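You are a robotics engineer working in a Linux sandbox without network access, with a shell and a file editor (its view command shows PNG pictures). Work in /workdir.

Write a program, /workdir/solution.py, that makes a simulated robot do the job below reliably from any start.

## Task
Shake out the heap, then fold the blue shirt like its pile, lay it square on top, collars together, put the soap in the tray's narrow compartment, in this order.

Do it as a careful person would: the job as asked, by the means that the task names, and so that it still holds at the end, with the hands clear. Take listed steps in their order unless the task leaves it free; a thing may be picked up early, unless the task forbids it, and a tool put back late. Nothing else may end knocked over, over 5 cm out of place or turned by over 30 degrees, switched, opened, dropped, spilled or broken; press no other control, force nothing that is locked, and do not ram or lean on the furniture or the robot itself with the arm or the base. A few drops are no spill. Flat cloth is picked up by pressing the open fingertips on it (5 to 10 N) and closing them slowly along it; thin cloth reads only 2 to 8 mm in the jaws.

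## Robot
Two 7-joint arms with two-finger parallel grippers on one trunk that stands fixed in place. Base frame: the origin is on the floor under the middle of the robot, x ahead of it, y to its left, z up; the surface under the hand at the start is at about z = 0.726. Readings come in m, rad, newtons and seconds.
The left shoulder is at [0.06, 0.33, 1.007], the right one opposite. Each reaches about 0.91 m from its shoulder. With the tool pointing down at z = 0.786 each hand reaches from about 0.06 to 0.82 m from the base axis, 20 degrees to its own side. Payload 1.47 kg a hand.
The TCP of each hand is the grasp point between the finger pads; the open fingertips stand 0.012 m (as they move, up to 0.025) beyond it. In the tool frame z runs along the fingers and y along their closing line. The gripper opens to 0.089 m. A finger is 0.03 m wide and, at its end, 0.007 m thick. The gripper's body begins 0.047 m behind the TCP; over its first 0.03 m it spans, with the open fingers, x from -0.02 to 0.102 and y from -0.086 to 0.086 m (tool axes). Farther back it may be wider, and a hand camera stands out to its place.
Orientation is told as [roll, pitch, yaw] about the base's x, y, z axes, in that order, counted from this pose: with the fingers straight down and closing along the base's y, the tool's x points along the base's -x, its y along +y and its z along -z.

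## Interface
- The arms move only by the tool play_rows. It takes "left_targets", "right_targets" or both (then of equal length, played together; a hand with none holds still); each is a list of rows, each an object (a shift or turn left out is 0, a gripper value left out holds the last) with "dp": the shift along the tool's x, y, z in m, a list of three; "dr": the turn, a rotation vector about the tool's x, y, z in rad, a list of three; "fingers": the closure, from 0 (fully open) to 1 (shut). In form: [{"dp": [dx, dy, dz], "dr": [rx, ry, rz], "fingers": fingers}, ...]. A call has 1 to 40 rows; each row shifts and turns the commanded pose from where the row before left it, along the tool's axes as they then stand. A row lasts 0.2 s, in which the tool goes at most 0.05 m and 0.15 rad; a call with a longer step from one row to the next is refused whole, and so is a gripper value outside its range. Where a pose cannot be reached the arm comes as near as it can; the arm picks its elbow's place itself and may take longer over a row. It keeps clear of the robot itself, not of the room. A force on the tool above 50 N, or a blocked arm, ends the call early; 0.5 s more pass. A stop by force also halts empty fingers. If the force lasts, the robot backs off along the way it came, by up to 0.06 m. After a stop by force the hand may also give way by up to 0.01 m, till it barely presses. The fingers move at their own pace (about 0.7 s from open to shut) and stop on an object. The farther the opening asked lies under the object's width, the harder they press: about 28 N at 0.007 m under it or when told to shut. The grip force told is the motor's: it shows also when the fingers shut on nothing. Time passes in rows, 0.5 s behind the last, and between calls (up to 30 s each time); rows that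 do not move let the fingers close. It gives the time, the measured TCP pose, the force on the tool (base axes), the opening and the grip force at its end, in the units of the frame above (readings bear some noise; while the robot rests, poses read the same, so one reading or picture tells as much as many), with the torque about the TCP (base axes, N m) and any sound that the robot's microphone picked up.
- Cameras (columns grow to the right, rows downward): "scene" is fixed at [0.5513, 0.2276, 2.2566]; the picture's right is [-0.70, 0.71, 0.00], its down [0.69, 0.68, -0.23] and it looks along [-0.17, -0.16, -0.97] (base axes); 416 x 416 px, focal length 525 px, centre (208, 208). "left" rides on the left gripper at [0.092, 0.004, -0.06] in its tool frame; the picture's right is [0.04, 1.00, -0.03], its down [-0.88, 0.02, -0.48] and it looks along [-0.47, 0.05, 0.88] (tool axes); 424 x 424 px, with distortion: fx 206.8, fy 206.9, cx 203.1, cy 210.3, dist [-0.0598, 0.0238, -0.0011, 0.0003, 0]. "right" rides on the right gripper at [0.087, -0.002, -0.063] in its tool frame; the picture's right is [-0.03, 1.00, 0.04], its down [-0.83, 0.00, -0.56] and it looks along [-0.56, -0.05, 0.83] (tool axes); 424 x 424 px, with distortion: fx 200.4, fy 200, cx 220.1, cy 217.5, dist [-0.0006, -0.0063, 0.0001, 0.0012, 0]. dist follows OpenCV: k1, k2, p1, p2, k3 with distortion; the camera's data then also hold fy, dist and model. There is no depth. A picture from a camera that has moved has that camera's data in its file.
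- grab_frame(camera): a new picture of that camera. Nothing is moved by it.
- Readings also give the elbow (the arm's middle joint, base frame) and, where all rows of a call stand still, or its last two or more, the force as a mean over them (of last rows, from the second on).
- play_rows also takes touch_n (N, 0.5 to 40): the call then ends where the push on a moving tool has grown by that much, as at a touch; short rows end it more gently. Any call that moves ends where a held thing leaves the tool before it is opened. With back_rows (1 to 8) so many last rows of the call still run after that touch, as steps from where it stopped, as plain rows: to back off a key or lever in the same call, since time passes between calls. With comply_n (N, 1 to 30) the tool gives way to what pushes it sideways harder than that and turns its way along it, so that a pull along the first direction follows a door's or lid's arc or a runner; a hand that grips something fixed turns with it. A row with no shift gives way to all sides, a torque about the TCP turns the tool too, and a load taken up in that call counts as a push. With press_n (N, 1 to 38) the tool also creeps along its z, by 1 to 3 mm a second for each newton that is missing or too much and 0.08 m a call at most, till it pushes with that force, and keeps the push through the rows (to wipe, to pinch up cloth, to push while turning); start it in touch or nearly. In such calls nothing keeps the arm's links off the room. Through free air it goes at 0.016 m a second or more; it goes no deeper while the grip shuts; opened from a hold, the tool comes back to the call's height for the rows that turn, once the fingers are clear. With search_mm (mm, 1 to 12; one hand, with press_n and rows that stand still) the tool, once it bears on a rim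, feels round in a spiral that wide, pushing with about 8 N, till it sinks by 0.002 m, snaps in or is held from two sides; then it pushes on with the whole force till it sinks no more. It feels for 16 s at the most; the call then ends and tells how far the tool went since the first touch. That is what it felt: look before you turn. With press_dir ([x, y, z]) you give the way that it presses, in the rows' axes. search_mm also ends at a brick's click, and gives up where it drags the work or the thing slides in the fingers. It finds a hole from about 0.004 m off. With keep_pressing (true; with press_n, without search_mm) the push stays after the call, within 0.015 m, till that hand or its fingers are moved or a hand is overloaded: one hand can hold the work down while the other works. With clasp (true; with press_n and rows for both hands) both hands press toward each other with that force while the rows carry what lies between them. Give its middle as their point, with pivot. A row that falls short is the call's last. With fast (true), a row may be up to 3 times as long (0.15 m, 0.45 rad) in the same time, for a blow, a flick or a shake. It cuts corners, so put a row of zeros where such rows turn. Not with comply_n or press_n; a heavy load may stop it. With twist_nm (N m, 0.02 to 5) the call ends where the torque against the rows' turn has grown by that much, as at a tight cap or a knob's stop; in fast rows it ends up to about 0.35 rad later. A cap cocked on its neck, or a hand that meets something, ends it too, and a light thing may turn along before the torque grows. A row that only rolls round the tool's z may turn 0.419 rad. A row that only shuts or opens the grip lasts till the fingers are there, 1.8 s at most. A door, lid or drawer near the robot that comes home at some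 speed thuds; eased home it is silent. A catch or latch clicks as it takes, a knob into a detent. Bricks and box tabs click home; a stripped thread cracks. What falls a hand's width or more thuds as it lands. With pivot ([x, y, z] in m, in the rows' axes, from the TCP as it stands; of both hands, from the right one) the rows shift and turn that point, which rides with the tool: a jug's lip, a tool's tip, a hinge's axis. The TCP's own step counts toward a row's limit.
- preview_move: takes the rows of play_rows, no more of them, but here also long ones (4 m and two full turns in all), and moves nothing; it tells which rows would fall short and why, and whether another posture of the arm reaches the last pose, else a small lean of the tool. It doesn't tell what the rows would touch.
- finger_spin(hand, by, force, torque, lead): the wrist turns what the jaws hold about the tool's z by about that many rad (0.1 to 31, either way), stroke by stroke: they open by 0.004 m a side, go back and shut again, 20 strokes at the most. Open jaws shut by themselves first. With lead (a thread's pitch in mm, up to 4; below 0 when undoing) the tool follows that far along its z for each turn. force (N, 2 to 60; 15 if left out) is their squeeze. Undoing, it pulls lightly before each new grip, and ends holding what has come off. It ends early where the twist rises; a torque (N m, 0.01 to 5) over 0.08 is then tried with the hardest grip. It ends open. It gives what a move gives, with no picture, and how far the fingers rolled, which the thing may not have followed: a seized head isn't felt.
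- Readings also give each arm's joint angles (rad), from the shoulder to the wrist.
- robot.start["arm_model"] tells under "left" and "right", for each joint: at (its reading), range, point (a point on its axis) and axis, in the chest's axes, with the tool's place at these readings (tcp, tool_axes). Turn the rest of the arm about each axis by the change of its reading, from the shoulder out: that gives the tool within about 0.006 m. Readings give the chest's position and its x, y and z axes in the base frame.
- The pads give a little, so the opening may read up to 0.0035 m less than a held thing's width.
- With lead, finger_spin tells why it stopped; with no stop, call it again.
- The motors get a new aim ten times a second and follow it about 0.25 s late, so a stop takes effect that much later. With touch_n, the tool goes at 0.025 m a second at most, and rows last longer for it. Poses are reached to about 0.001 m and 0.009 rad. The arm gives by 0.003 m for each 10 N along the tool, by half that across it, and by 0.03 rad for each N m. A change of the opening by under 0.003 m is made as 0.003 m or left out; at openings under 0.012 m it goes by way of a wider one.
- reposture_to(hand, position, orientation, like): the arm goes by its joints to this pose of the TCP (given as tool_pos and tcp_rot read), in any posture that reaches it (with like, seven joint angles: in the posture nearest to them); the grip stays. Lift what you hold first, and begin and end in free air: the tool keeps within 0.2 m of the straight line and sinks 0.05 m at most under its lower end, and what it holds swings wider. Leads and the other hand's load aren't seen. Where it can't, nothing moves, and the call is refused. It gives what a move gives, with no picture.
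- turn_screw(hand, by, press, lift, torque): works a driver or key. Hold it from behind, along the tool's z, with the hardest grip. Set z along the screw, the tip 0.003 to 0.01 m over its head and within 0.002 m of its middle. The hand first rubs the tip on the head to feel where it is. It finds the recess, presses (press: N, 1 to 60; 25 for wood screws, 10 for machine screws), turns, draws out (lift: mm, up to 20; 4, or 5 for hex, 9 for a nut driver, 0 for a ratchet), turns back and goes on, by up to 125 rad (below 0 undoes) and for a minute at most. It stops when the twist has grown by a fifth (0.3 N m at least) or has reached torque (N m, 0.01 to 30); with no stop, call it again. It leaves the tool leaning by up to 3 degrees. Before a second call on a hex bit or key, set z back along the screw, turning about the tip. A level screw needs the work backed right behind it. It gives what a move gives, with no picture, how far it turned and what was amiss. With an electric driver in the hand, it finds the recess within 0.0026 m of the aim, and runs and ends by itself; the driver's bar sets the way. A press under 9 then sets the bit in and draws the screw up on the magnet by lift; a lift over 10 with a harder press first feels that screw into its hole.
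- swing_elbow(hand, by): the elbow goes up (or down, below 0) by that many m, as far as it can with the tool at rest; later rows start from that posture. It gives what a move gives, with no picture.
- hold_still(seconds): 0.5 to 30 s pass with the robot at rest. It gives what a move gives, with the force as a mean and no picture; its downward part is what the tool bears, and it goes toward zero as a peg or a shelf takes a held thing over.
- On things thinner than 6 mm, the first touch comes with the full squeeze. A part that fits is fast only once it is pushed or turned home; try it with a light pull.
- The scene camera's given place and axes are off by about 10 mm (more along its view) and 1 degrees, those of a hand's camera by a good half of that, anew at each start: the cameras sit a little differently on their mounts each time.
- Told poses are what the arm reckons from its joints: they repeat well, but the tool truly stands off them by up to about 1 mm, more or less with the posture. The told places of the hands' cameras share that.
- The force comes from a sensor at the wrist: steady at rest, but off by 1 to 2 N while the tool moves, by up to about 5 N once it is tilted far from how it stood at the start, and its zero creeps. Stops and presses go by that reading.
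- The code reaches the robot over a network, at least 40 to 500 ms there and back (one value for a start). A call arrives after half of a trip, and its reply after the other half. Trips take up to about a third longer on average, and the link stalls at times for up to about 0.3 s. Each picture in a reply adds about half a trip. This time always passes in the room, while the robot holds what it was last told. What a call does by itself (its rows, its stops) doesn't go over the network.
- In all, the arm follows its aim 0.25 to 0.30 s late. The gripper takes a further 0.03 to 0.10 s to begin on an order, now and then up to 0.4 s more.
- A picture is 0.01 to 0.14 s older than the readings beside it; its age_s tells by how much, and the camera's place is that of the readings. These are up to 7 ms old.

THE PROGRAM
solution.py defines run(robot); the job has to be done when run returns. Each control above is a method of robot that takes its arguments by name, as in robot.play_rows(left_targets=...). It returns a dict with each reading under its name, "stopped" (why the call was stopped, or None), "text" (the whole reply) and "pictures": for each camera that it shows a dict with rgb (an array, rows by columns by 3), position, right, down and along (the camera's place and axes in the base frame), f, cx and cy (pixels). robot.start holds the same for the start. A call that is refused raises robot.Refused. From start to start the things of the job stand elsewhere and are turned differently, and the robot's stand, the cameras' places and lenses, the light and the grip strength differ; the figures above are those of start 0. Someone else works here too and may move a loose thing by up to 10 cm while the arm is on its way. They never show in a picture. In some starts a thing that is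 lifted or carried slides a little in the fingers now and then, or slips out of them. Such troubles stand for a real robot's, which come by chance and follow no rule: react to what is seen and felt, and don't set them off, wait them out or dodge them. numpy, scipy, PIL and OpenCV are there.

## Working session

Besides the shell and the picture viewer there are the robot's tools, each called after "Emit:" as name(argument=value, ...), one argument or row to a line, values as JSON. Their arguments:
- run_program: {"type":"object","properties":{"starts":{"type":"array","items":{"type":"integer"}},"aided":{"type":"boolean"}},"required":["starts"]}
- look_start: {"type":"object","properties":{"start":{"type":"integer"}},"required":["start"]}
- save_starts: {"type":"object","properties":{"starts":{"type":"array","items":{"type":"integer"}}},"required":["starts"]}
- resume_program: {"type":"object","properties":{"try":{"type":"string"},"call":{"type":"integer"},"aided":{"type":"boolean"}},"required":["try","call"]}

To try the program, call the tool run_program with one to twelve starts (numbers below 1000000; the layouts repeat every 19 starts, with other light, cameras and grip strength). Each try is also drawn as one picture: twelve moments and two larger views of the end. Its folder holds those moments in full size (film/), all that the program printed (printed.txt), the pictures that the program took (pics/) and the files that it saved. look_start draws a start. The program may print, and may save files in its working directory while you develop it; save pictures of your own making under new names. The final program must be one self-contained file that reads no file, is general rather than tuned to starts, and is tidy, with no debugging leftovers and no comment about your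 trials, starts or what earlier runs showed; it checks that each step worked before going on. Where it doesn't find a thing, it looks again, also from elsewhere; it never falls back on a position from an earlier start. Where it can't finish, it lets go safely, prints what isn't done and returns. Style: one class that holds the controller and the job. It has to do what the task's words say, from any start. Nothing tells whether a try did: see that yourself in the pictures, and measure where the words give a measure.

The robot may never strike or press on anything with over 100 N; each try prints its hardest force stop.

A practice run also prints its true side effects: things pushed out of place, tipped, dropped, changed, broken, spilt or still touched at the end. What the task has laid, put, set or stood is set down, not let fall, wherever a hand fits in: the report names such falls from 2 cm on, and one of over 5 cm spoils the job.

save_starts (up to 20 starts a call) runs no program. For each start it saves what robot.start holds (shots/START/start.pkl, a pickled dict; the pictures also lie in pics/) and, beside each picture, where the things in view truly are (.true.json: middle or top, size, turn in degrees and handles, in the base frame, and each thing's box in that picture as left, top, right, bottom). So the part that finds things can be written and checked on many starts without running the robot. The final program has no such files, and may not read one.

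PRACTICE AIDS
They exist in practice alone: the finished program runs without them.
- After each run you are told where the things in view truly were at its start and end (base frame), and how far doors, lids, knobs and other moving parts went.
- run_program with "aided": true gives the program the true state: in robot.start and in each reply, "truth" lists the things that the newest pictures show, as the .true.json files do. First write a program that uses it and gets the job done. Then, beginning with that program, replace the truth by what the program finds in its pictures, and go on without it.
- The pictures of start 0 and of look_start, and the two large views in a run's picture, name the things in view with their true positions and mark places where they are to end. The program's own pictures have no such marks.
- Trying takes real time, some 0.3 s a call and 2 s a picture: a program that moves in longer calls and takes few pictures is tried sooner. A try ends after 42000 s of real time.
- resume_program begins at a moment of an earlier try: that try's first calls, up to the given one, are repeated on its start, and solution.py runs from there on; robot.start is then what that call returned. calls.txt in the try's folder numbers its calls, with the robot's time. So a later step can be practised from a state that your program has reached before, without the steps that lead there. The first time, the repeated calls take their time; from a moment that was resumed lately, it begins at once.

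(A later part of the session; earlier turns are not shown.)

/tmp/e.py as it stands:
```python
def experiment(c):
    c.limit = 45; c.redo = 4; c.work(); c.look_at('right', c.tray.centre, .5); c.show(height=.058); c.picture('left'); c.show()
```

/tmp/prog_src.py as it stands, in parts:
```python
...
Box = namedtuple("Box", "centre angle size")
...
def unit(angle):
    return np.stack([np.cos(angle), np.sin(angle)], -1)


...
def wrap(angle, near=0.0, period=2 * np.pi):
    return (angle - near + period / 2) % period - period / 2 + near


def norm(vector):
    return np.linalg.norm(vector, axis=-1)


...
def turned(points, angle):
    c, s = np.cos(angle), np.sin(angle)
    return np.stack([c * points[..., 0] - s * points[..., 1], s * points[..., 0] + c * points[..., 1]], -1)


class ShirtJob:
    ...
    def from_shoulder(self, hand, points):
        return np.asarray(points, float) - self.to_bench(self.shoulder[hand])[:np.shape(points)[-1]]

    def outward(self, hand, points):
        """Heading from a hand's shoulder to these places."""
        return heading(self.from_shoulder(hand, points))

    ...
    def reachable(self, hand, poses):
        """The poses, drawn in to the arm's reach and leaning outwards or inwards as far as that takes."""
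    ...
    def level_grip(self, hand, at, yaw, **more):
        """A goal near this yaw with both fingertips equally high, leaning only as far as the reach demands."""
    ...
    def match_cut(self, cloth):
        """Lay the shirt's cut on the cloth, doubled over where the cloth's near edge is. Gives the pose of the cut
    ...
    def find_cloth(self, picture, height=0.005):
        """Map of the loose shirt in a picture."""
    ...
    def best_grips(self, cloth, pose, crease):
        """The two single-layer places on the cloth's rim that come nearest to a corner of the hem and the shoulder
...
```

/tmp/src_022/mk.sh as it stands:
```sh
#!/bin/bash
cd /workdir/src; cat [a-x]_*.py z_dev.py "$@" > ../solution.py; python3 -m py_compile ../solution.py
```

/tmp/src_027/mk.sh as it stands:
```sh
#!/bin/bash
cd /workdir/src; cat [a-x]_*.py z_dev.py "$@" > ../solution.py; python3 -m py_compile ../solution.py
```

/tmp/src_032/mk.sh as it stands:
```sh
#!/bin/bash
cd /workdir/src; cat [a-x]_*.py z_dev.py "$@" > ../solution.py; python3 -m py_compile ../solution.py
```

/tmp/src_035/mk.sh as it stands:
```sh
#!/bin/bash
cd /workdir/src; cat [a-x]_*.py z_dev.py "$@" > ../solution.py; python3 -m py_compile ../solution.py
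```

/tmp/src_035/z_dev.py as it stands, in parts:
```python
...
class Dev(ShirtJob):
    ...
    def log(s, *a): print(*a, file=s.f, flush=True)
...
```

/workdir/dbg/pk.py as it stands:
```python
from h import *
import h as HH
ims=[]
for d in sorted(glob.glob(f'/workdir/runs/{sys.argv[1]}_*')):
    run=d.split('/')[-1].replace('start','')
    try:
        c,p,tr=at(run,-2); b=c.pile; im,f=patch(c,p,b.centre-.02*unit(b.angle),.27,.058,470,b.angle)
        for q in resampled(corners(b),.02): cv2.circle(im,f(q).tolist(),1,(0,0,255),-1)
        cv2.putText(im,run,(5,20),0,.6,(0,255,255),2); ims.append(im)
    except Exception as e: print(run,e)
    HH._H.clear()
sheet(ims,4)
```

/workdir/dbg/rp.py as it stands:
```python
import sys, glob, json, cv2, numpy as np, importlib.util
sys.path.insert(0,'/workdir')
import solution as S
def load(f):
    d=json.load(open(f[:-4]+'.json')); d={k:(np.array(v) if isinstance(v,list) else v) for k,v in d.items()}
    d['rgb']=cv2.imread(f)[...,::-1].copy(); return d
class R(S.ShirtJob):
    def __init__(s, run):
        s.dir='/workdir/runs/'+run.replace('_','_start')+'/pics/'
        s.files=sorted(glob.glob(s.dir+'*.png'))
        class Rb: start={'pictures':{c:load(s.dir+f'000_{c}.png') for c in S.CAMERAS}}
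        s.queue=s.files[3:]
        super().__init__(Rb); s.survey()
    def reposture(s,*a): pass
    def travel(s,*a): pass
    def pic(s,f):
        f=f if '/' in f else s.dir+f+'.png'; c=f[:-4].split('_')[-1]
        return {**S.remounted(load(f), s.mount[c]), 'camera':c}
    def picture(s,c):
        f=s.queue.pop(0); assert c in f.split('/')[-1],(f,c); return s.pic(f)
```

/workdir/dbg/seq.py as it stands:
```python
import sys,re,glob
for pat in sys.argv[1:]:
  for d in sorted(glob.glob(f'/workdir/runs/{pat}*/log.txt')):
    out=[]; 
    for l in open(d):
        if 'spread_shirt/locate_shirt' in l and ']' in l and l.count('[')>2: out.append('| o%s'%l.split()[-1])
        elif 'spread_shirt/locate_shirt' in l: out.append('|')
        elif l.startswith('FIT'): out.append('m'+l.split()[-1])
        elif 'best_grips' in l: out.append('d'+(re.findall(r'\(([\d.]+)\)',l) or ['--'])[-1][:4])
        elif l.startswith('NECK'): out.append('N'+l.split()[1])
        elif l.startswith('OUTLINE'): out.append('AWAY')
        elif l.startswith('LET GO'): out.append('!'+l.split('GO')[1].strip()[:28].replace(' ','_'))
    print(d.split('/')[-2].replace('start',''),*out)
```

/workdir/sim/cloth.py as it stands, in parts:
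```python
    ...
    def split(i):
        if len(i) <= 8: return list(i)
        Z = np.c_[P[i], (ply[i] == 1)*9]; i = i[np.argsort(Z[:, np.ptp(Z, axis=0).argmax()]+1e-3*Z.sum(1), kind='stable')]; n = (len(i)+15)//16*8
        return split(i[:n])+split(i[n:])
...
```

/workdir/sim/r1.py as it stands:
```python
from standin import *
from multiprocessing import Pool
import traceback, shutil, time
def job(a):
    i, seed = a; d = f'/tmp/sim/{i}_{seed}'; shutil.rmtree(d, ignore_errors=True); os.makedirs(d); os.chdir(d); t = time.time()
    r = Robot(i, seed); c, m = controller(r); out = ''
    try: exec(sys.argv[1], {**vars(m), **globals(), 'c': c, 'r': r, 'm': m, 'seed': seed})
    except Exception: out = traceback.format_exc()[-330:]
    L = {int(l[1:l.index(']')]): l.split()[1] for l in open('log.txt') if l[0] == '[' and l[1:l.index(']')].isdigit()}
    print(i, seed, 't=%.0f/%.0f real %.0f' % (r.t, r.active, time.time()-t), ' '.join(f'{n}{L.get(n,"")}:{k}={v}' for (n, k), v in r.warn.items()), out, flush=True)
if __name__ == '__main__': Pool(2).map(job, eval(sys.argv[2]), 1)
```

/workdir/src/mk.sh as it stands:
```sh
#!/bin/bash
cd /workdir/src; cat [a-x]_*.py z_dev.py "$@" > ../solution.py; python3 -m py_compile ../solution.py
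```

```bash
cd /workdir; ./ed <<'E'
put('''    def level_grip(self, hand, at, yaw, slack=0.03, **more):
        """A goal that leans only as far as the reach demands. If that is more than slack, the yaw gives way
        so that both fingertips stay equally high."""
        out, lean = self.outward(hand, at), self.reachable(hand, [[*at, 0, 0, 0]])[0, 4:]
        if norm(lean) > slack:
            play = np.interp(norm(lean), [0.3, 0.8], [0.7, 0.2])
            yaw = np.clip(wrap(yaw, out, np.pi), out - play, out + play)
            lean = lean @ unit(out) / np.cos(yaw - out) * unit(yaw)
        return dict(at=np.add(at, [0, 0, 0.015 * np.sin(norm(lean))]), yaw=yaw, lean=lean, **more)
''')
rep("goal = self.level_grip(hand, [*place, height], yaw, **more)","goal = self.level_grip(hand, [*place, height], yaw, 0.25, **more)")
E
cat > dbg/gs.py <<'E'
import re,glob,sys,numpy as np,cv2
sys.path.insert(0,'/workdir'); import solution as S
num=lambda l:[float(x) for x in re.findall(r'-?\d+\.\d*(?:e-?\d+)?',l)]
poly=(S.CUT*1000).astype(np.float32)
for d in sorted(glob.glob('/workdir/runs/0[23]*/log.txt')):
    if int(d.split('/')[-2][:3])<int(sys.argv[1]): continue
    R=[]
    for l in open(d):
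        if 'spread_shirt/locate_shirt' in l: R.append(dict(n=l.split()[0]))
        elif not R: continue
        elif l.startswith('FIT'): R[-1]['fit']=num(l)
        elif 'best_grips' in l and 'left' in l: R[-1]['g']=num(l)
        elif 'spread_shirt/pinch' in l: R[-1]['w']=re.findall(r'w=([\d.]+)',l)
        elif 'hoist' in l: R[-1]['hoist']=1
        elif l.startswith('LET GO'): R[-1]['lg']=1
    for a,b in zip(R,R[1:]):
        if 'g' in a and 'w' in a and 'hoist' not in a:
            f=a['fit']; g=np.array(a['g'][:4]).reshape(2,2)
            if g[:,0].min()>f[3]+.25: continue
            p=np.array(f[:3]); A=S.turned(g-p[:2],-p[2]); B=S.turned(g*[-1,1]+[2*f[3],0]-p[:2],-p[2])
            dd=np.array([[cv2.pointPolygonTest(poly,tuple(map(float,x*1000)),True) for x in X] for X in (A,B)])
            own=np.where((dd[0]>dd[1])[:,None],A,B); hem=own[:,0].argmin(); o=[hem,1-hem]
            ok='fit' in b and b['fit'][4]<.45 and abs(np.cos(b['fit'][2]))<.4 and 'g' in b and min(b['g'][0],b['g'][2])>.25
            print(d.split('/')[-2].replace('start',''),a['n'],'P1' if g[hem,0]<g[1-hem,0] else 'P2','m%.2f c%.2f'%(f[4],a['g'][5]),'u',np.int32(1000*(g[o,0]-f[3])),'twin',np.int32(dd.min(0)[o]),'w',*np.array(a['w'])[o],'->', 'LG' if 'lg' in a else 'OK' if ok else 'bad', b.get('fit',[0]*5)[4])
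E
python3 dbg/gs.py 26 | sort -k3,3 -s
```

```text
026_114 [107] P1 m0.21 c0.05 u [ 30 406] twin [  -5 -123] w 4.8 4.0 -> OK 0.36
026_115 [139] P1 m0.27 c0.10 u [ 24 388] twin [ 23 -77] w 3.3 3.3 -> OK 0.28
026_117 [98] P1 m0.24 c0.08 u [ 27 412] twin [  -4 -127] w 5.7 4.0 -> OK 0.29
026_119 [98] P1 m0.28 c0.07 u [  9 422] twin [  -3 -127] w 3.5 3.5 -> OK 0.28
026_124 [111] P1 m0.29 c0.06 u [230 270] twin [-25 -21] w 4.0 3.2 -> OK 0.26
027_120 [94] P1 m0.24 c0.04 u [ 36 420] twin [ -27 -137] w 3.5 4.0 -> OK 0.41
027_122 [97] P1 m0.26 c0.08 u [ 38 426] twin [ -21 -163] w 3.6 3.6 -> OK 0.33
027_123 [99] P1 m0.26 c0.07 u [  2 396] twin [ 19 -86] w 3.3 3.6 -> OK 0.25
027_125 [97] P1 m0.27 c0.11 u [ 22 406] twin [   9 -118] w 6.0 4.0 -> OK 0.42
027_126 [95] P1 m0.22 c0.05 u [ 10 406] twin [   3 -103] w 3.0 3.0 -> OK 0.28
027_127 [98] P1 m0.25 c0.06 u [ 14 418] twin [  -1 -117] w 4.0 4.5 -> OK 0.25
027_128 [98] P1 m0.22 c0.09 u [ 38 406] twin [ -14 -142] w 5.1 3.5 -> OK 0.3
027_129 [130] P1 m0.41 c0.18 u [224 462] twin [-114 -326] w 3.5 3.2 -> bad 0.47
027_130 [85] P1 m0.27 c0.08 u [  1 418] twin [   7 -124] w 5.6 4.0 -> OK 0.27
027_131 [106] P1 m0.23 c0.05 u [ 22 414] twin [ -21 -139] w 4.4 3.6 -> OK 0.28
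027_132 [95] P1 m0.25 c0.16 u [ 66 406] twin [ -14 -130] w 5.1 4.1 -> OK 0.34
028_129 [69] P1 m0.44 c0.12 u [242 386] twin [ -63 -210] w 4.1 3.5 -> OK 0.4
028_129 [124] P1 m0.35 c0.05 u [ 39 314] twin [-48   0] w 45.1 45.1 -> LG 0.35
029_118 [27] P1 m0.40 c0.01 u [ 36 324] twin [-54  -3] w 4.4 3.7 -> OK 0.36
030_133 [98] P1 m0.27 c0.07 u [ 38 430] twin [ -33 -168] w 4.4 3.6 -> OK 0.38
030_134 [117] P1 m0.34 c0.12 u [ 30 370] twin [ 16 -66] w 6.1 3.7 -> OK 0.29
030_135 [101] P1 m0.30 c0.14 u [ 18 420] twin [  11 -140] w 3.2 3.2 -> OK 0.37
030_136 [97] P1 m0.28 c0.08 u [ -2 410] twin [  18 -102] w 1.9 4.1 -> OK 0.3
030_137 [119] P1 m0.26 c0.03 u [ 27 370] twin [ -20 -117] w 3.2 3.6 -> OK 0.22
030_138 [100] P1 m0.21 c0.07 u [ 16 412] twin [  -4 -123] w 3.2 3.5 -> OK 0.28
030_146 [97] P1 m0.26 c0.06 u [  6 416] twin [   6 -108] w 2.5 3.1 -> OK 0.3
030_147 [98] P1 m0.27 c0.04 u [ 14 396] twin [  0 -98] w 2.8 3.2 -> OK 0.32
030_148 [96] P1 m0.24 c0.08 u [  5 398] twin [ 17 -98] w 4.1 4.1 -> OK 0.25
030_149 [85] P1 m0.26 c0.07 u [ -5 406] twin [ 15 -94] w 6.7 3.5 -> OK 0.24
030_150 [104] P1 m0.25 c0.13 u [ 32 395] twin [  13 -117] w 3.6 4.4 -> OK 0.32
030_150 [159] P1 m0.31 c0.05 u [ 24 332] twin [ -4 -62] w 4.0 3.6 -> bad 0.76
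030_150 [195] P1 m0.29 c0.08 u [ 22 372] twin [   0 -120] w 3.6 4.0 -> OK 0.41
030_150 [249] P1 m0.32 c0.05 u [ 44 340] twin [ -25 -107] w 4.0 3.6 -> OK 0.37
030_151 [106] P1 m0.36 c0.42 u [ 48 356] twin [  8 -43] w 2.7 4.1 -> OK 0.42
031_139 [96] P1 m0.22 c0.06 u [ 27 412] twin [ -23 -142] w 4.0 3.5 -> OK 0.35
031_140 [97] P1 m0.23 c0.09 u [ 26 406] twin [  6 -96] w 4.9 3.2 -> OK 0.35
031_141 [107] P1 m0.25 c0.08 u [ 50 424] twin [ -22 -158] w 3.1 3.1 -> OK 0.42
031_142 [99] P1 m0.27 c0.06 u [ 22 418] twin [ -14 -127] w 4.3 3.5 -> OK 0.3
031_143 [91] P1 m0.40 c0.12 u [164 368] twin [ -58 -190] w 3.5 3.5 -> OK 0.27
031_144 [94] P1 m0.25 c0.09 u [ 38 412] twin [ -14 -139] w 3.7 3.9 -> OK 0.43
031_145 [284] P1 m0.30 c0.05 u [  8 414] twin [  -1 -111] w 3.6 3.2 -> OK 0.23
031_152 [96] P1 m0.24 c0.07 u [ 16 408] twin [   0 -113] w 5.9 4.0 -> OK 0.39
031_152 [148] P1 m0.29 c0.02 u [ 10 339] twin [ -1 -60] w 5.3 4.0 -> OK 0.37
031_152 [256] P1 m0.31 c0.06 u [ 18 396] twin [  7 -58] w 5.3 4.4 -> OK 0.42
031_154 [94] P1 m0.19 c0.05 u [ 40 412] twin [ -22 -137] w 4.8 3.5 -> OK 0.37
031_154 [147] P1 m0.34 c0.04 u [ 42 336] twin [ -24 -101] w 3.3 3.5 -> OK 0.34
031_154 [201] P1 m0.29 c0.04 u [ 38 348] twin [-20 -96] w 3.5 3.5 -> OK 0.39
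031_154 [288] P1 m0.29 c0.08 u [ 38 338] twin [-15 -60] w 3.3 4.0 -> OK 0.38
031_156 [119] P1 m0.23 c0.02 u [ 18 404] twin [-13 -74] w 3.1 3.9 -> OK 0.4
031_156 [190] P1 m0.24 c0.04 u [ 20 330] twin [-11 -48] w 3.6 3.1 -> bad 0.78
031_167 [95] P1 m0.23 c0.09 u [ 22 395] twin [  8 -95] w 3.9 3.6 -> OK 0.25
031_169 [108] P1 m0.25 c0.07 u [ 38 428] twin [ -35 -174] w 3.8 3.8 -> OK 0.4
032_170 [139] P1 m0.29 c0.14 u [ 28 443] twin [   7 -140] w 3.1 3.6 -> OK 0.31
032_171 [96] P1 m0.20 c0.06 u [ 28 402] twin [   3 -105] w 4.8 3.7 -> OK 0.39
032_171 [150] P1 m0.27 c0.08 u [ 24 338] twin [ -3 -58] w 3.9 4.8 -> OK 0.39
032_171 [234] P1 m0.36 c0.02 u [ 41 294] twin [-65   4] w 3.9 3.7 -> bad 0.73
032_171 [272] P1 m0.30 c0.03 u [ 40 389] twin [ -35 -146] w 4.4 3.7 -> OK 0.33
032_171 [326] P1 m0.26 c0.03 u [ 39 318] twin [-41 -20] w 3.2 3.9 -> OK 0.41
032_171 [394] P1 m0.29 c0.08 u [ 28 342] twin [ -3 -67] w 5.5 3.7 -> OK 0.43
032_171 [475] P1 m0.31 c0.06 u [ 28 342] twin [-11 -56] w 3.9 4.4 -> OK 0.39
032_172 [109] P1 m0.23 c0.10 u [ 39 410] twin [ -16 -148] w 7.1 4.1 -> OK 0.3
032_173 [93] P1 m0.21 c0.05 u [ 36 416] twin [ -24 -139] w 5.8 3.2 -> OK 0.34
032_174 [96] P1 m0.25 c0.05 u [ 24 420] twin [ -15 -126] w 3.2 3.2 -> OK 0.24
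032_174 [168] P1 m0.32 c0.03 u [ 27 348] twin [ -21 -101] w 2.1 3.2 -> OK 0.26
032_175 [190] P1 m0.33 c0.02 u [ 15 285] twin [-27  -3] w 4.0 4.0 -> bad 0
032_175 [227] P1 m0.25 c0.07 u [  9 424] twin [   8 -117] w 3.2 3.2 -> OK 0.29
032_175 [323] P1 m0.28 c0.03 u [ 27 316] twin [-38 -11] w 4.8 3.6 -> bad 0.73
032_175 [360] P1 m0.37 c0.10 u [199 306] twin [-27 -23] w 3.6 4.4 -> OK 0.4
032_175 [436] P1 m0.29 c0.03 u [ 13 339] twin [-16 -51] w 3.2 4.4 -> OK 0.41
032_175 [505] P1 m0.30 c0.02 u [ 26 336] twin [-29 -36] w 3.6 4.0 -> bad 0.7
032_176 [96] P1 m0.30 c0.09 u [ -9 386] twin [ 16 -97] w 4.9 3.8 -> OK 0.31
032_177 [94] P1 m0.22 c0.05 u [ 36 422] twin [ -35 -153] w 4.5 4.5 -> OK 0.37
032_178 [94] P1 m0.22 c0.04 u [ 38 412] twin [ -11 -139] w 4.9 3.0 -> OK 0.43
032_178 [146] P1 m0.32 c0.04 u [ 30 348] twin [  7 -74] w 5.3 3.4 -> bad 0.67
032_178 [224] P1 m0.39 c0.05 u [38 56] twin [  0 -28] w 3.4 4.2 -> OK 0.25
032_179 [95] P1 m0.21 c0.05 u [ 54 414] twin [ -20 -143] w 2.4 3.9 -> OK 0.37
032_179 [148] P1 m0.30 c0.03 u [ 44 352] twin [ -18 -110] w 5.7 3.6 -> OK 0.39
032_179 [214] P1 m0.31 c0.03 u [ 40 346] twin [  0 -56] w 3.9 3.9 -> bad 0.7
032_180 [97] P1 m0.25 c0.06 u [  4 412] twin [  10 -101] w 4.0 3.6 -> OK 0.25
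032_181 [310] P1 m0.27 c0.03 u [ 16 352] twin [  5 -88] w 4.4 3.7 -> OK 0.28
032_181 [439] P1 m0.21 c0.06 u [ 12 412] twin [ 31 -88] w 6.5 3.1 -> OK 0.28
035_220 [96] P1 m0.21 c0.08 u [ 60 416] twin [ -38 -153] w 4.0 4.0 -> OK 0.37
035_221 [97] P1 m0.23 c0.05 u [ 10 400] twin [  0 -76] w 3.6 3.6 -> OK 0.28
035_222 [98] P1 m0.27 c0.07 u [  2 378] twin [ 30 -75] w 3.2 3.6 -> OK 0.31
035_223 [96] P1 m0.23 c0.09 u [ 40 408] twin [ -16 -142] w 7.1 4.4 -> OK 0.27
035_224 [96] P1 m0.21 c0.09 u [  2 404] twin [ 36 -89] w 7.1 4.0 -> OK 0.28
035_225 [97] P1 m0.25 c0.07 u [  4 414] twin [  11 -106] w 5.1 3.9 -> OK 0.3
035_226 [95] P1 m0.24 c0.08 u [ 22 399] twin [   1 -109] w 5.1 3.7 -> OK 0.38
035_226 [182] P1 m0.29 c0.02 u [  6 339] twin [  0 -62] w 3.7 3.1 -> OK 0.29
035_228 [95] P1 m0.24 c0.06 u [ 40 416] twin [ -28 -149] w 5.1 3.9 -> OK 0.34
035_229 [143] P1 m0.36 c0.05 u [ 11 331] twin [-17 -48] w 3.6 4.1 -> OK 0.34
035_230 [95] P1 m0.23 c0.07 u [ 28 420] twin [ -25 -154] w 4.1 3.3 -> OK 0.32
026_121 [105] P2 m0.36 c0.08 u [344 118] twin [-147  -30] w 3.5 2.3 -> OK 0.28
027_118 [95] P2 m0.28 c0.41 u [441 111] twin [-238   18] w 3.3 4.8 -> bad 0.5
027_118 [281] P2 m0.51 c0.10 u [396  48] twin [-54  18] w 3.7 3.7 -> bad 0.54
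027_128 [225] P2 m0.47 c0.21 u [354 131] twin [-25 -15] w 3.5 3.2 -> OK 0.35
027_129 [115] P2 m0.39 c0.11 u [266 234] twin [-65 -17] w 3.5 3.5 -> bad 0.41
028_129 [33] P2 m0.39 c0.09 u [324  16] twin [ 6 -1] w 2.7 6.5 -> OK 0.44
030_151 [222] P2 m0.33 c0.01 u [358  98] twin [  5 -21] w 4.3 5.1 -> LG 0
030_151 [306] P2 m0.38 c0.02 u [322 144] twin [-145    3] w 4.3 3.2 -> OK 0.31
031_145 [246] P2 m0.28 c0.06 u [328  28] twin [-16  18] w 4.0 4.4 -> bad 0.78
031_156 [226] P2 m0.39 c0.04 u [286 190] twin [-86   5] w 3.6 3.1 -> bad 0.43
031_156 [239] P2 m0.43 c0.03 u [393 225] twin [-276  -95] w 3.9 3.1 -> bad 0.41
031_156 [295] P2 m0.42 c0.03 u [267 194] twin [-72  -3] w 3.6 4.4 -> OK 0.36
032_178 [209] P2 m0.40 c0.15 u [260 250] twin [-54 -13] w 3.4 2.3 -> bad 0.39
032_181 [117] P2 m0.35 c0.05 u [380  98] twin [-94  -3] w 4.1 3.1 -> bad 0.44
032_181 [132] P2 m0.44 c0.10 u [392 220] twin [-295  -68] w 4.1 6.5 -> OK 0.3
035_219 [94] P2 m0.38 c0.10 u [366 138] twin [-152   14] w 3.9 2.0 -> OK 0.27
035_227 [160] P2 m0.31 c0.14 u [310  66] twin [-17   4] w 5.8 4.7 -> bad 0
035_227 [198] P2 m0.34 c0.05 u [302 122] twin [-104   -6] w 4.0 6.1 -> bad 0
035_229 [104] P2 m0.45 c0.03 u [253 223] twin [-33   4] w 3.6 2.4 -> OK 0.41
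```

```bash
cd /workdir; cat > /tmp/t.py <<'E'
from rp import *
c=R('035_227'); c.basket=S.Box(np.array([.69,.47]),0.,c.basket.size)
for f in ['193_left','235_left']:
    cl=c.find_cloth(c.pic(f))
    for k in range(3):
        p,cr,m=c.match_cut(cl); print(f,p,round(cr,3),round(m,2),c.best_grips(cl,p,cr))
E
cd dbg; PYTHONPATH=. python3 /tmp/t.py; cd ..; ./ed <<'E'
rep("if not 0.2 < norm(self.from_shoulder(hand, place)) < 0.85:","if not 0.175 < norm(self.from_shoulder(hand, place)) < 0.85:")
E
cd dbg; PYTHONPATH=. python3 /tmp/t.py
```

```text
Traceback (most recent call last):
  File "/tmp/t.py", line 1, in <module>
    from rp import *
  File "/workdir/dbg/rp.py", line 1, in <module>
    import sys, glob, json, cv2, numpy as np, importlib.util
ModuleNotFoundError: No module named 'cv2'
Traceback (most recent call last):
  File "/tmp/t.py", line 1, in <module>
    from rp import *
  File "/workdir/dbg/rp.py", line 1, in <module>
    import sys, glob, json, cv2, numpy as np, importlib.util
ModuleNotFoundError: No module named 'cv2'
```

```bash
cd /workdir/dbg; python3 - < /tmp/t.py; sed -i 's/if not 0.175 < norm/if not 0.2 < norm/' ../solution.py; echo old; python3 - < /tmp/t.py; ../src/mk.sh /tmp/e.py
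```

```text
193_left [0.177 0.388 4.038] -0.008 0.31 ({'left': array([0.026, 0.5  ]), 'right': array([0.334, 0.08 ])}, np.float64(0.4894970798162192), np.float64(0.13222162093261203), np.float64(0.065))
193_left [-0.193  0.391  5.387] -0.008 0.31 ({'left': array([0.026, 0.504]), 'right': array([0.336, 0.088])}, np.float64(0.49073910376791857), np.float64(0.127761556076031), np.float64(0.065))
193_left [-0.192  0.391  5.385] -0.008 0.31 ({'left': array([0.026, 0.504]), 'right': array([0.336, 0.088])}, np.float64(0.49073910376791857), np.float64(0.127761556076031), np.float64(0.065))
235_left [-0.103  0.484  5.061] -0.0 0.34 ({'left': array([0.302, 0.382]), 'right': array([ 0.126, -0.132])}, np.float64(0.5254904761205413), np.float64(0.04945882264191227), np.float64(0.0))
235_left [-0.103  0.485  5.062] -0.0 0.34 ({'left': array([0.302, 0.382]), 'right': array([ 0.132, -0.132])}, np.float64(0.5195355136100893), np.float64(0.07025907788581472), np.float64(0.0))
235_left [-0.103  0.483  5.066] -0.0 0.34 ({'left': array([0.302, 0.382]), 'right': array([ 0.13 , -0.132])}, np.float64(0.5315355136090633), np.float64(0.05705907578549603), np.float64(0.0))
old
193_left [0.177 0.388 4.038] -0.008 0.31 ({'left': array([0.042, 0.48 ]), 'right': array([0.334, 0.08 ])}, np.float64(0.46550200477790554), np.float64(0.15625882343986952), np.float64(0.065))
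193_left [-0.193  0.391  5.387] -0.008 0.31 ({'left': array([0.298, 0.266]), 'right': array([ 0.054, -0.202])}, np.float64(0.5195038974564604), np.float64(0.38556705238129574), np.float64(0.0))
193_left [-0.192  0.391  5.385] -0.008 0.31 ({'left': array([0.302, 0.258]), 'right': array([ 0.054, -0.202])}, np.float64(0.5174974725190676), np.float64(0.33357945145871115), np.float64(0.0))
235_left [-0.103  0.484  5.061] -0.0 0.34 ({'left': array([0.302, 0.382]), 'right': array([ 0.126, -0.132])}, np.float64(0.5254904761205413), np.float64(0.04945882264191227), np.float64(0.0))
235_left [-0.103  0.485  5.062] -0.0 0.34 ({'left': array([0.302, 0.382]), 'right': array([ 0.132, -0.132])}, np.float64(0.5195355136100893), np.float64(0.07025907788581472), np.float64(0.0))
235_left [-0.103  0.483  5.066] -0.0 0.34 ({'left': array([0.302, 0.382]), 'right': array([ 0.13 , -0.132])}, np.float64(0.5315355136090633), np.float64(0.05705907578549603), np.float64(0.0))
```

```bash
cd /workdir; src/mk.sh /tmp/e.py; grep -n "0.175 < norm\|slack=0.03\|yaw, 0.25" solution.py; rm -rf /tmp/src_036; cp -r src /tmp/src_036; cd sim; timeout 500 python3 r1.py "$(cat /tmp/fold.txt)" '[(18,1)]' 2>&1 | tail -8
```

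```text
353:    def level_grip(self, hand, at, yaw, slack=0.03, **more):
680:            if not 0.175 < norm(self.from_shoulder(hand, place)) < 0.85:
871:            goal = self.level_grip(hand, [*place, height], yaw, 0.25, **more)
18 1 t=267/21 real 13 29travel/reposture:arms=0.015 30fold_onto_pile/pinch:arms=0.015 31fold_onto_pile/pinch:arms=-0.001 32fold_onto_pile/pinch:arms=-0.0 33fold_onto_pile/pinch:arms=0.002 34<module>/fold_onto_pile:arms=0.009 
```

Emit:
run_program(
  starts=[238,240,241,242,243,244,245,246,248,252,253,265],
)

```text
start 238: the program ran to its end; ended at 769 s after 317 calls; force stops 0; side effects: none; picture: runs/037_start238/film.png
truly, at the start (base frame, m): blue shirt middle [0.528, -0.152, 0.781], its own corners (two of the hem, then the upper outer ends) [[0.44, -0.124, 0.739], [0.571, -0.115, 0.743], [0.553, -0.225, 0.738], [0.483, -0.058, 0.738]], the middle of its top edge [0.613, -0.263, 0.744], 12% lying open; soap middle [0.453, 0.197, 0.75], turned -128.0 degrees; tray's narrow compartment top [0.325, -0.591, 0.741], turned -98.0 degrees; folded blue shirt middle [0.559, -0.628, 0.77], turned -97.0 degrees; orange van tray middle [0.523, -0.619, 0.746], turned -98.0 degrees; folded blue shirt middle [0.576, -0.627, 0.75], turned -100.0 degrees
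truly, at the end (base frame, m): blue shirt middle [0.539, -0.621, 0.79], its own corners (two of the hem, then the upper outer ends) [[0.666, -0.622, 0.782], [0.681, -0.67, 0.781], [0.605, -0.553, 0.79], [0.566, -0.664, 0.781]], the middle of its top edge [0.72, -0.656, 0.782], 28% lying open; soap middle [0.314, -0.619, 0.754], turned -99.0 degrees; tray's narrow compartment top [0.323, -0.587, 0.741], turned -99.0 degrees; folded blue shirt middle [0.556, -0.627, 0.77], turned -98.0 degrees; orange van tray middle [0.52, -0.618, 0.746], turned -99.0 degrees; folded blue shirt middle [0.573, -0.627, 0.75], turned -100.0 degrees

start 240: the program ran to its end; ended at 511 s after 277 calls; force stops 0; side effects: none; picture: runs/037_start240/film.png
truly, at the start (base frame, m): blue shirt middle [0.559, 0.079, 0.761], its own corners (two of the hem, then the upper outer ends) [[0.506, 0.109, 0.741], [0.58, 0.108, 0.73], [0.489, -0.063, 0.729], [0.518, 0.12, 0.729]], the middle of its top edge [0.691, 0.027, 0.732], 15% lying open; soap middle [0.461, 0.34, 0.742], turned 52.0 degrees; tray's narrow compartment top [0.382, -0.425, 0.732], turned -94.0 degrees; washing basket middle [0.759, 0.367, 0.77], turned -4.0 degrees; orange van tray middle [0.596, -0.44, 0.738], turned -94.0 degrees; folded blue shirt middle [0.636, -0.446, 0.762], turned -93.0 degrees; folded blue shirt middle [0.654, -0.442, 0.741], turned -95.0 degrees
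truly, at the end (base frame, m): blue shirt middle [0.616, -0.458, 0.782], its own corners (two of the hem, then the upper outer ends) [[0.749, -0.422, 0.773], [0.738, -0.498, 0.788], [0.692, -0.391, 0.781], [0.628, -0.512, 0.773]], the middle of its top edge [0.798, -0.476, 0.773], 28% lying open; soap middle [0.376, -0.466, 0.746], turned 84.0 degrees; tray's narrow compartment top [0.383, -0.433, 0.732], turned -96.0 degrees; folded blue shirt middle [0.636, -0.465, 0.762], turned -95.0 degrees; orange van tray middle [0.597, -0.457, 0.738], turned -96.0 degrees; folded blue shirt middle [0.653, -0.464, 0.741], turned -98.0 degrees

start 241: the program ran to its end; ended at 572 s after 288 calls; force stops 0; side effects: none; picture: runs/037_start241/film.png
truly, at the start (base frame, m): blue shirt middle [0.547, 0.013, 0.775], its own corners (two of the hem, then the upper outer ends) [[0.455, -0.006, 0.734], [0.555, 0.032, 0.733], [0.482, -0.121, 0.743], [0.472, 0.064, 0.732]], the middle of its top edge [0.659, -0.005, 0.735], 12% lying open; soap middle [0.373, 0.371, 0.745], turned -24.0 degrees; tray's narrow compartment top [0.466, -0.513, 0.735], turned -81.0 degrees
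truly, at the end (base frame, m): blue shirt middle [0.67, -0.485, 0.785], its own corners (two of the hem, then the upper outer ends) [[0.787, -0.418, 0.776], [0.809, -0.513, 0.788], [0.715, -0.444, 0.781], [0.699, -0.529, 0.775]], the middle of its top edge [0.851, -0.455, 0.776], 29% lying open; soap middle [0.464, -0.547, 0.749], turned -81.0 degrees; tray's narrow compartment top [0.461, -0.514, 0.735], turned -81.0 degrees; folded blue shirt middle [0.694, -0.482, 0.764], turned -80.0 degrees; orange van tray middle [0.657, -0.484, 0.74], turned -81.0 degrees; folded blue shirt middle [0.708, -0.472, 0.744], turned -82.0 degrees

start 242: the program ran to its end; ended at 587 s after 270 calls; force stops 0; side effects: none; picture: runs/037_start242/film.png
truly, at the start (base frame, m): blue shirt middle [0.502, -0.161, 0.765], its own corners (two of the hem, then the upper outer ends) [[0.595, -0.155, 0.725], [0.491, -0.179, 0.723], [0.585, -0.038, 0.733], [0.569, -0.221, 0.722]], the middle of its top edge [0.393, -0.127, 0.726], 12% lying open; soap middle [0.339, 0.229, 0.734], turned -178.0 degrees; tray's narrow compartment top [0.33, -0.64, 0.725], turned -88.0 degrees; folded blue shirt middle [0.552, -0.637, 0.755], turned -87.0 degrees; folded blue shirt middle [0.567, -0.628, 0.734], turned -89.0 degrees; orange van tray middle [0.518, -0.634, 0.73], turned -88.0 degrees; washing basket middle [0.579, 0.245, 0.761], turned 16.0 degrees
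truly, at the end (base frame, m): blue shirt middle [0.535, -0.639, 0.775], its own corners (two of the hem, then the upper outer ends) [[0.639, -0.636, 0.766], [0.672, -0.679, 0.767], [0.581, -0.594, 0.774], [0.575, -0.71, 0.765]], the middle of its top edge [0.725, -0.622, 0.766], 29% lying open; soap middle [0.326, -0.676, 0.737], turned 91.0 degrees; tray's narrow compartment top [0.323, -0.642, 0.725], turned -88.0 degrees; folded blue shirt middle [0.549, -0.639, 0.755], turned -87.0 degrees; orange van tray middle [0.511, -0.637, 0.73], turned -88.0 degrees; folded blue shirt middle [0.561, -0.631, 0.734], turned -90.0 degrees

start 243: the program ran to its end; ended at 546 s after 269 calls; force stops 0; side effects: none; picture: runs/037_start243/film.png
truly, at the start (base frame, m): blue shirt middle [0.498, -0.016, 0.764], its own corners (two of the hem, then the upper outer ends) [[0.41, -0.032, 0.726], [0.532, -0.028, 0.725], [0.48, -0.176, 0.73], [0.438, 0.034, 0.725]], the middle of its top edge [0.613, -0.063, 0.728], 13% lying open; soap middle [0.388, 0.294, 0.738], turned -168.0 degrees; tray's narrow compartment top [0.341, -0.521, 0.728], turned -94.0 degrees; washing basket middle [0.706, 0.303, 0.765], turned -2.0 degrees
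truly, at the end (base frame, m): blue shirt middle [0.568, -0.545, 0.779], its own corners (two of the hem, then the upper outer ends) [[0.7, -0.514, 0.769], [0.696, -0.587, 0.781], [0.611, -0.497, 0.785], [0.602, -0.591, 0.769]], the middle of its top edge [0.747, -0.568, 0.77], 28% lying open; soap middle [0.333, -0.556, 0.742], turned 84.0 degrees; tray's narrow compartment top [0.339, -0.521, 0.728], turned -95.0 degrees; folded blue shirt middle [0.587, -0.549, 0.758], turned -94.0 degrees; orange van tray middle [0.549, -0.541, 0.734], turned -95.0 degrees; folded blue shirt middle [0.604, -0.549, 0.737], turned -97.0 degrees

start 244: the program ran to its end; ended at 505 s after 260 calls; force stops 0; side effects: none; picture: runs/037_start244/film.png
truly, at the start (base frame, m): blue shirt middle [0.472, -0.103, 0.774], its own corners (two of the hem, then the upper outer ends) [[0.379, -0.109, 0.734], [0.483, -0.085, 0.732], [0.39, -0.226, 0.742], [0.405, -0.043, 0.731]], the middle of its top edge [0.581, -0.136, 0.735], 12% lying open; soap middle [0.359, 0.197, 0.743], turned 148.0 degrees; tray's narrow compartment top [0.341, -0.603, 0.735], turned -89.0 degrees
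truly, at the end (base frame, m): blue shirt middle [0.56, -0.593, 0.786], its own corners (two of the hem, then the upper outer ends) [[0.671, -0.557, 0.775], [0.705, -0.62, 0.786], [0.61, -0.529, 0.784], [0.593, -0.639, 0.775]], the middle of its top edge [0.742, -0.598, 0.776], 28% lying open; soap middle [0.341, -0.632, 0.747], turned 91.0 degrees; tray's narrow compartment top [0.341, -0.6, 0.735], turned -89.0 degrees; folded blue shirt middle [0.582, -0.6, 0.764], turned -88.0 degrees; orange van tray middle [0.544, -0.597, 0.74], turned -89.0 degrees; folded blue shirt middle [0.598, -0.593, 0.744], turned -90.0 degrees

start 245: the program ran to its end; ended at 543 s after 257 calls; force stops 0; side effects: none; picture: runs/037_start245/film.png
truly, at the start (base frame, m): blue shirt middle [0.595, -0.005, 0.765], its own corners (two of the hem, then the upper outer ends) [[0.687, 0.005, 0.724], [0.585, -0.024, 0.722], [0.671, 0.122, 0.733], [0.664, -0.062, 0.722]], the middle of its top edge [0.484, 0.023, 0.725], 12% lying open; soap middle [0.401, 0.412, 0.735], turned -56.0 degrees; tray's narrow compartment top [0.438, -0.48, 0.725], turned -85.0 degrees
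truly, at the end (base frame, m): blue shirt middle [0.671, -0.458, 0.775], its own corners (two of the hem, then the upper outer ends) [[0.792, -0.425, 0.766], [0.798, -0.479, 0.767], [0.729, -0.384, 0.766], [0.734, -0.504, 0.779]], the middle of its top edge [0.85, -0.44, 0.766], 28% lying open; soap middle [0.437, -0.514, 0.739], turned -84.0 degrees; tray's narrow compartment top [0.437, -0.482, 0.725], turned -84.0 degrees; folded blue shirt middle [0.678, -0.458, 0.754], turned -82.0 degrees; orange van tray middle [0.64, -0.459, 0.73], turned -84.0 degrees; folded blue shirt middle [0.693, -0.446, 0.734], turned -85.0 degrees

start 246: the program ran to its end; ended at 558 s after 272 calls; force stops 0; side effects: none; picture: runs/037_start246/film.png
truly, at the start (base frame, m): blue shirt middle [0.457, -0.157, 0.773], its own corners (two of the hem, then the upper outer ends) [[0.551, -0.151, 0.732], [0.446, -0.175, 0.731], [0.54, -0.034, 0.741], [0.524, -0.218, 0.73]], the middle of its top edge [0.349, -0.123, 0.733], 12% lying open; soap middle [0.298, 0.275, 0.742], turned -123.0 degrees; tray's narrow compartment top [0.266, -0.607, 0.733], turned -90.0 degrees; folded blue shirt middle [0.507, -0.61, 0.762], turned -88.0 degrees; folded blue shirt middle [0.523, -0.603, 0.742], turned -91.0 degrees; orange van tray middle [0.469, -0.606, 0.738], turned -90.0 degrees
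truly, at the end (base frame, m): blue shirt middle [0.482, -0.6, 0.785], its own corners (two of the hem, then the upper outer ends) [[0.579, -0.611, 0.782], [0.602, -0.62, 0.774], [0.525, -0.55, 0.78], [0.541, -0.66, 0.773]], the middle of its top edge [0.678, -0.6, 0.775], 29% lying open; soap middle [0.265, -0.637, 0.746], turned -91.0 degrees; tray's narrow compartment top [0.267, -0.607, 0.733], turned -90.0 degrees; folded blue shirt middle [0.509, -0.611, 0.762], turned -89.0 degrees; orange van tray middle [0.471, -0.607, 0.738], turned -90.0 degrees; folded blue shirt middle [0.525, -0.605, 0.742], turned -92.0 degrees

start 248: the program ran to its end; ended at 593 s after 310 calls; force stops 0; side effects: none; picture: runs/037_start248/film.png
truly, at the start (base frame, m): blue shirt middle [0.522, -0.132, 0.781], its own corners (two of the hem, then the upper outer ends) [[0.615, -0.123, 0.741], [0.512, -0.15, 0.739], [0.601, -0.006, 0.749], [0.591, -0.19, 0.738]], the middle of its top edge [0.413, -0.102, 0.742], 12% lying open; soap middle [0.41, 0.254, 0.751], turned -136.0 degrees; tray's narrow compartment top [0.395, -0.578, 0.741], turned -88.0 degrees; folded blue shirt middle [0.625, -0.573, 0.771], turned -87.0 degrees; orange van tray middle [0.589, -0.57, 0.746], turned -88.0 degrees; folded blue shirt middle [0.641, -0.566, 0.75], turned -89.0 degrees
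truly, at the end (base frame, m): blue shirt middle [0.609, -0.577, 0.792], its own corners (two of the hem, then the upper outer ends) [[0.738, -0.555, 0.782], [0.739, -0.594, 0.782], [0.647, -0.528, 0.789], [0.665, -0.633, 0.782]], the middle of its top edge [0.794, -0.571, 0.782], 28% lying open; soap middle [0.392, -0.611, 0.755], turned 91.0 degrees; tray's narrow compartment top [0.39, -0.578, 0.741], turned -89.0 degrees; folded blue shirt middle [0.621, -0.577, 0.771], turned -88.0 degrees; orange van tray middle [0.585, -0.574, 0.746], turned -89.0 degrees; folded blue shirt middle [0.638, -0.571, 0.75], turned -90.0 degrees

start 252: the program ran to its end; ended at 535 s after 275 calls; force stops 0; side effects: none; picture: runs/037_start252/film.png
truly, at the start (base frame, m): blue shirt middle [0.443, -0.12, 0.773], its own corners (two of the hem, then the upper outer ends) [[0.35, -0.122, 0.732], [0.455, -0.103, 0.731], [0.356, -0.24, 0.741], [0.379, -0.057, 0.73]], the middle of its top edge [0.55, -0.158, 0.733], 12% lying open; soap middle [0.338, 0.272, 0.743], turned 71.0 degrees; tray's narrow compartment top [0.255, -0.593, 0.733], turned -93.0 degrees; washing basket middle [0.623, 0.207, 0.771], turned 11.0 degrees; folded blue shirt middle [0.496, -0.611, 0.762], turned -92.0 degrees; folded blue shirt middle [0.513, -0.607, 0.742], turned -95.0 degrees; orange van tray middle [0.458, -0.605, 0.738], turned -93.0 degrees
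truly, at the end (base frame, m): blue shirt middle [0.478, -0.615, 0.784], its own corners (two of the hem, then the upper outer ends) [[0.603, -0.592, 0.777], [0.605, -0.645, 0.784], [0.523, -0.553, 0.785], [0.516, -0.669, 0.773]], the middle of its top edge [0.657, -0.633, 0.774], 27% lying open; soap middle [0.253, -0.63, 0.747], turned 86.0 degrees; tray's narrow compartment top [0.256, -0.595, 0.733], turned -95.0 degrees; folded blue shirt middle [0.497, -0.619, 0.762], turned -94.0 degrees; orange van tray middle [0.459, -0.612, 0.738], turned -95.0 degrees; folded blue shirt middle [0.514, -0.617, 0.742], turned -96.0 degrees

start 253: the program ran to its end; ended at 632 s after 300 calls; force stops 0; side effects: none; picture: runs/037_start253/film.png
truly, at the start (base frame, m): blue shirt middle [0.556, 0.061, 0.773], its own corners (two of the hem, then the upper outer ends) [[0.649, 0.058, 0.732], [0.543, 0.044, 0.73], [0.65, 0.176, 0.741], [0.617, -0.006, 0.73]], the middle of its top edge [0.451, 0.105, 0.733], 12% lying open; soap middle [0.441, 0.458, 0.742], turned 74.0 degrees; tray's narrow compartment top [0.33, -0.384, 0.733], turned -98.0 degrees
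truly, at the end (base frame, m): blue shirt middle [0.543, -0.415, 0.784], its own corners (two of the hem, then the upper outer ends) [[0.685, -0.394, 0.775], [0.659, -0.475, 0.775], [0.568, -0.368, 0.78], [0.598, -0.445, 0.785]], the middle of its top edge [0.718, -0.428, 0.774], 28% lying open; soap middle [0.325, -0.432, 0.746], turned 85.0 degrees; tray's narrow compartment top [0.328, -0.391, 0.733], turned -95.0 degrees; folded blue shirt middle [0.563, -0.417, 0.762], turned -94.0 degrees; orange van tray middle [0.527, -0.409, 0.738], turned -95.0 degrees; folded blue shirt middle [0.58, -0.411, 0.742], turned -97.0 degrees

start 265: the program ran to its end; ended at 655 s after 292 calls; force stops 0; side effects: none; picture: runs/037_start265/film.png
truly, at the start (base frame, m): blue shirt middle [0.457, -0.157, 0.773], its own corners (two of the hem, then the upper outer ends) [[0.551, -0.151, 0.732], [0.446, -0.175, 0.731], [0.54, -0.034, 0.741], [0.524, -0.218, 0.73]], the middle of its top edge [0.349, -0.123, 0.733], 12% lying open; soap middle [0.298, 0.275, 0.742], turned -123.0 degrees; tray's narrow compartment top [0.266, -0.607, 0.733], turned -90.0 degrees; folded blue shirt middle [0.507, -0.61, 0.762], turned -88.0 degrees; folded blue shirt middle [0.523, -0.603, 0.742], turned -91.0 degrees; orange van tray middle [0.469, -0.606, 0.738], turned -90.0 degrees
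truly, at the end (base frame, m): blue shirt middle [0.488, -0.608, 0.783], its own corners (two of the hem, then the upper outer ends) [[0.603, -0.57, 0.779], [0.63, -0.634, 0.774], [0.542, -0.547, 0.783], [0.523, -0.661, 0.774]], the middle of its top edge [0.671, -0.611, 0.774], 29% lying open; soap middle [0.258, -0.644, 0.746], turned -90.0 degrees; tray's narrow compartment top [0.264, -0.61, 0.733], turned -90.0 degrees; folded blue shirt middle [0.506, -0.613, 0.762], turned -89.0 degrees; orange van tray middle [0.468, -0.609, 0.738], turned -90.0 degrees; folded blue shirt middle [0.522, -0.606, 0.742], turned -91.0 degrees
```

```bash
cd /workdir; python3 dbg/seq.py 036; cat runs/036_*/printed.txt; grep -l Traceback runs/036_*/log.txt; cd dbg; python3 pk.py 036
```

```text
cat: 'runs/036_*/printed.txt': No such file or directory
grep: runs/036_*/log.txt: No such file or directory
Traceback (most recent call last):
  File "/workdir/dbg/pk.py", line 12, in <module>
    sheet(ims,4)
    ~~~~~^^^^^^^
  File "/workdir/dbg/prog.py", line 14, in sheet
    im = np.vstack([np.hstack(ims[i:i+cols]) for i in range(0, len(ims), cols)]); k = min(1, width/im.shape[1]); cv2.imwrite(path, cv2.resize(im, None, fx=k, fy=k, interpolation=cv2.INTER_AREA))
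ValueError: need at least one array to concatenate
```

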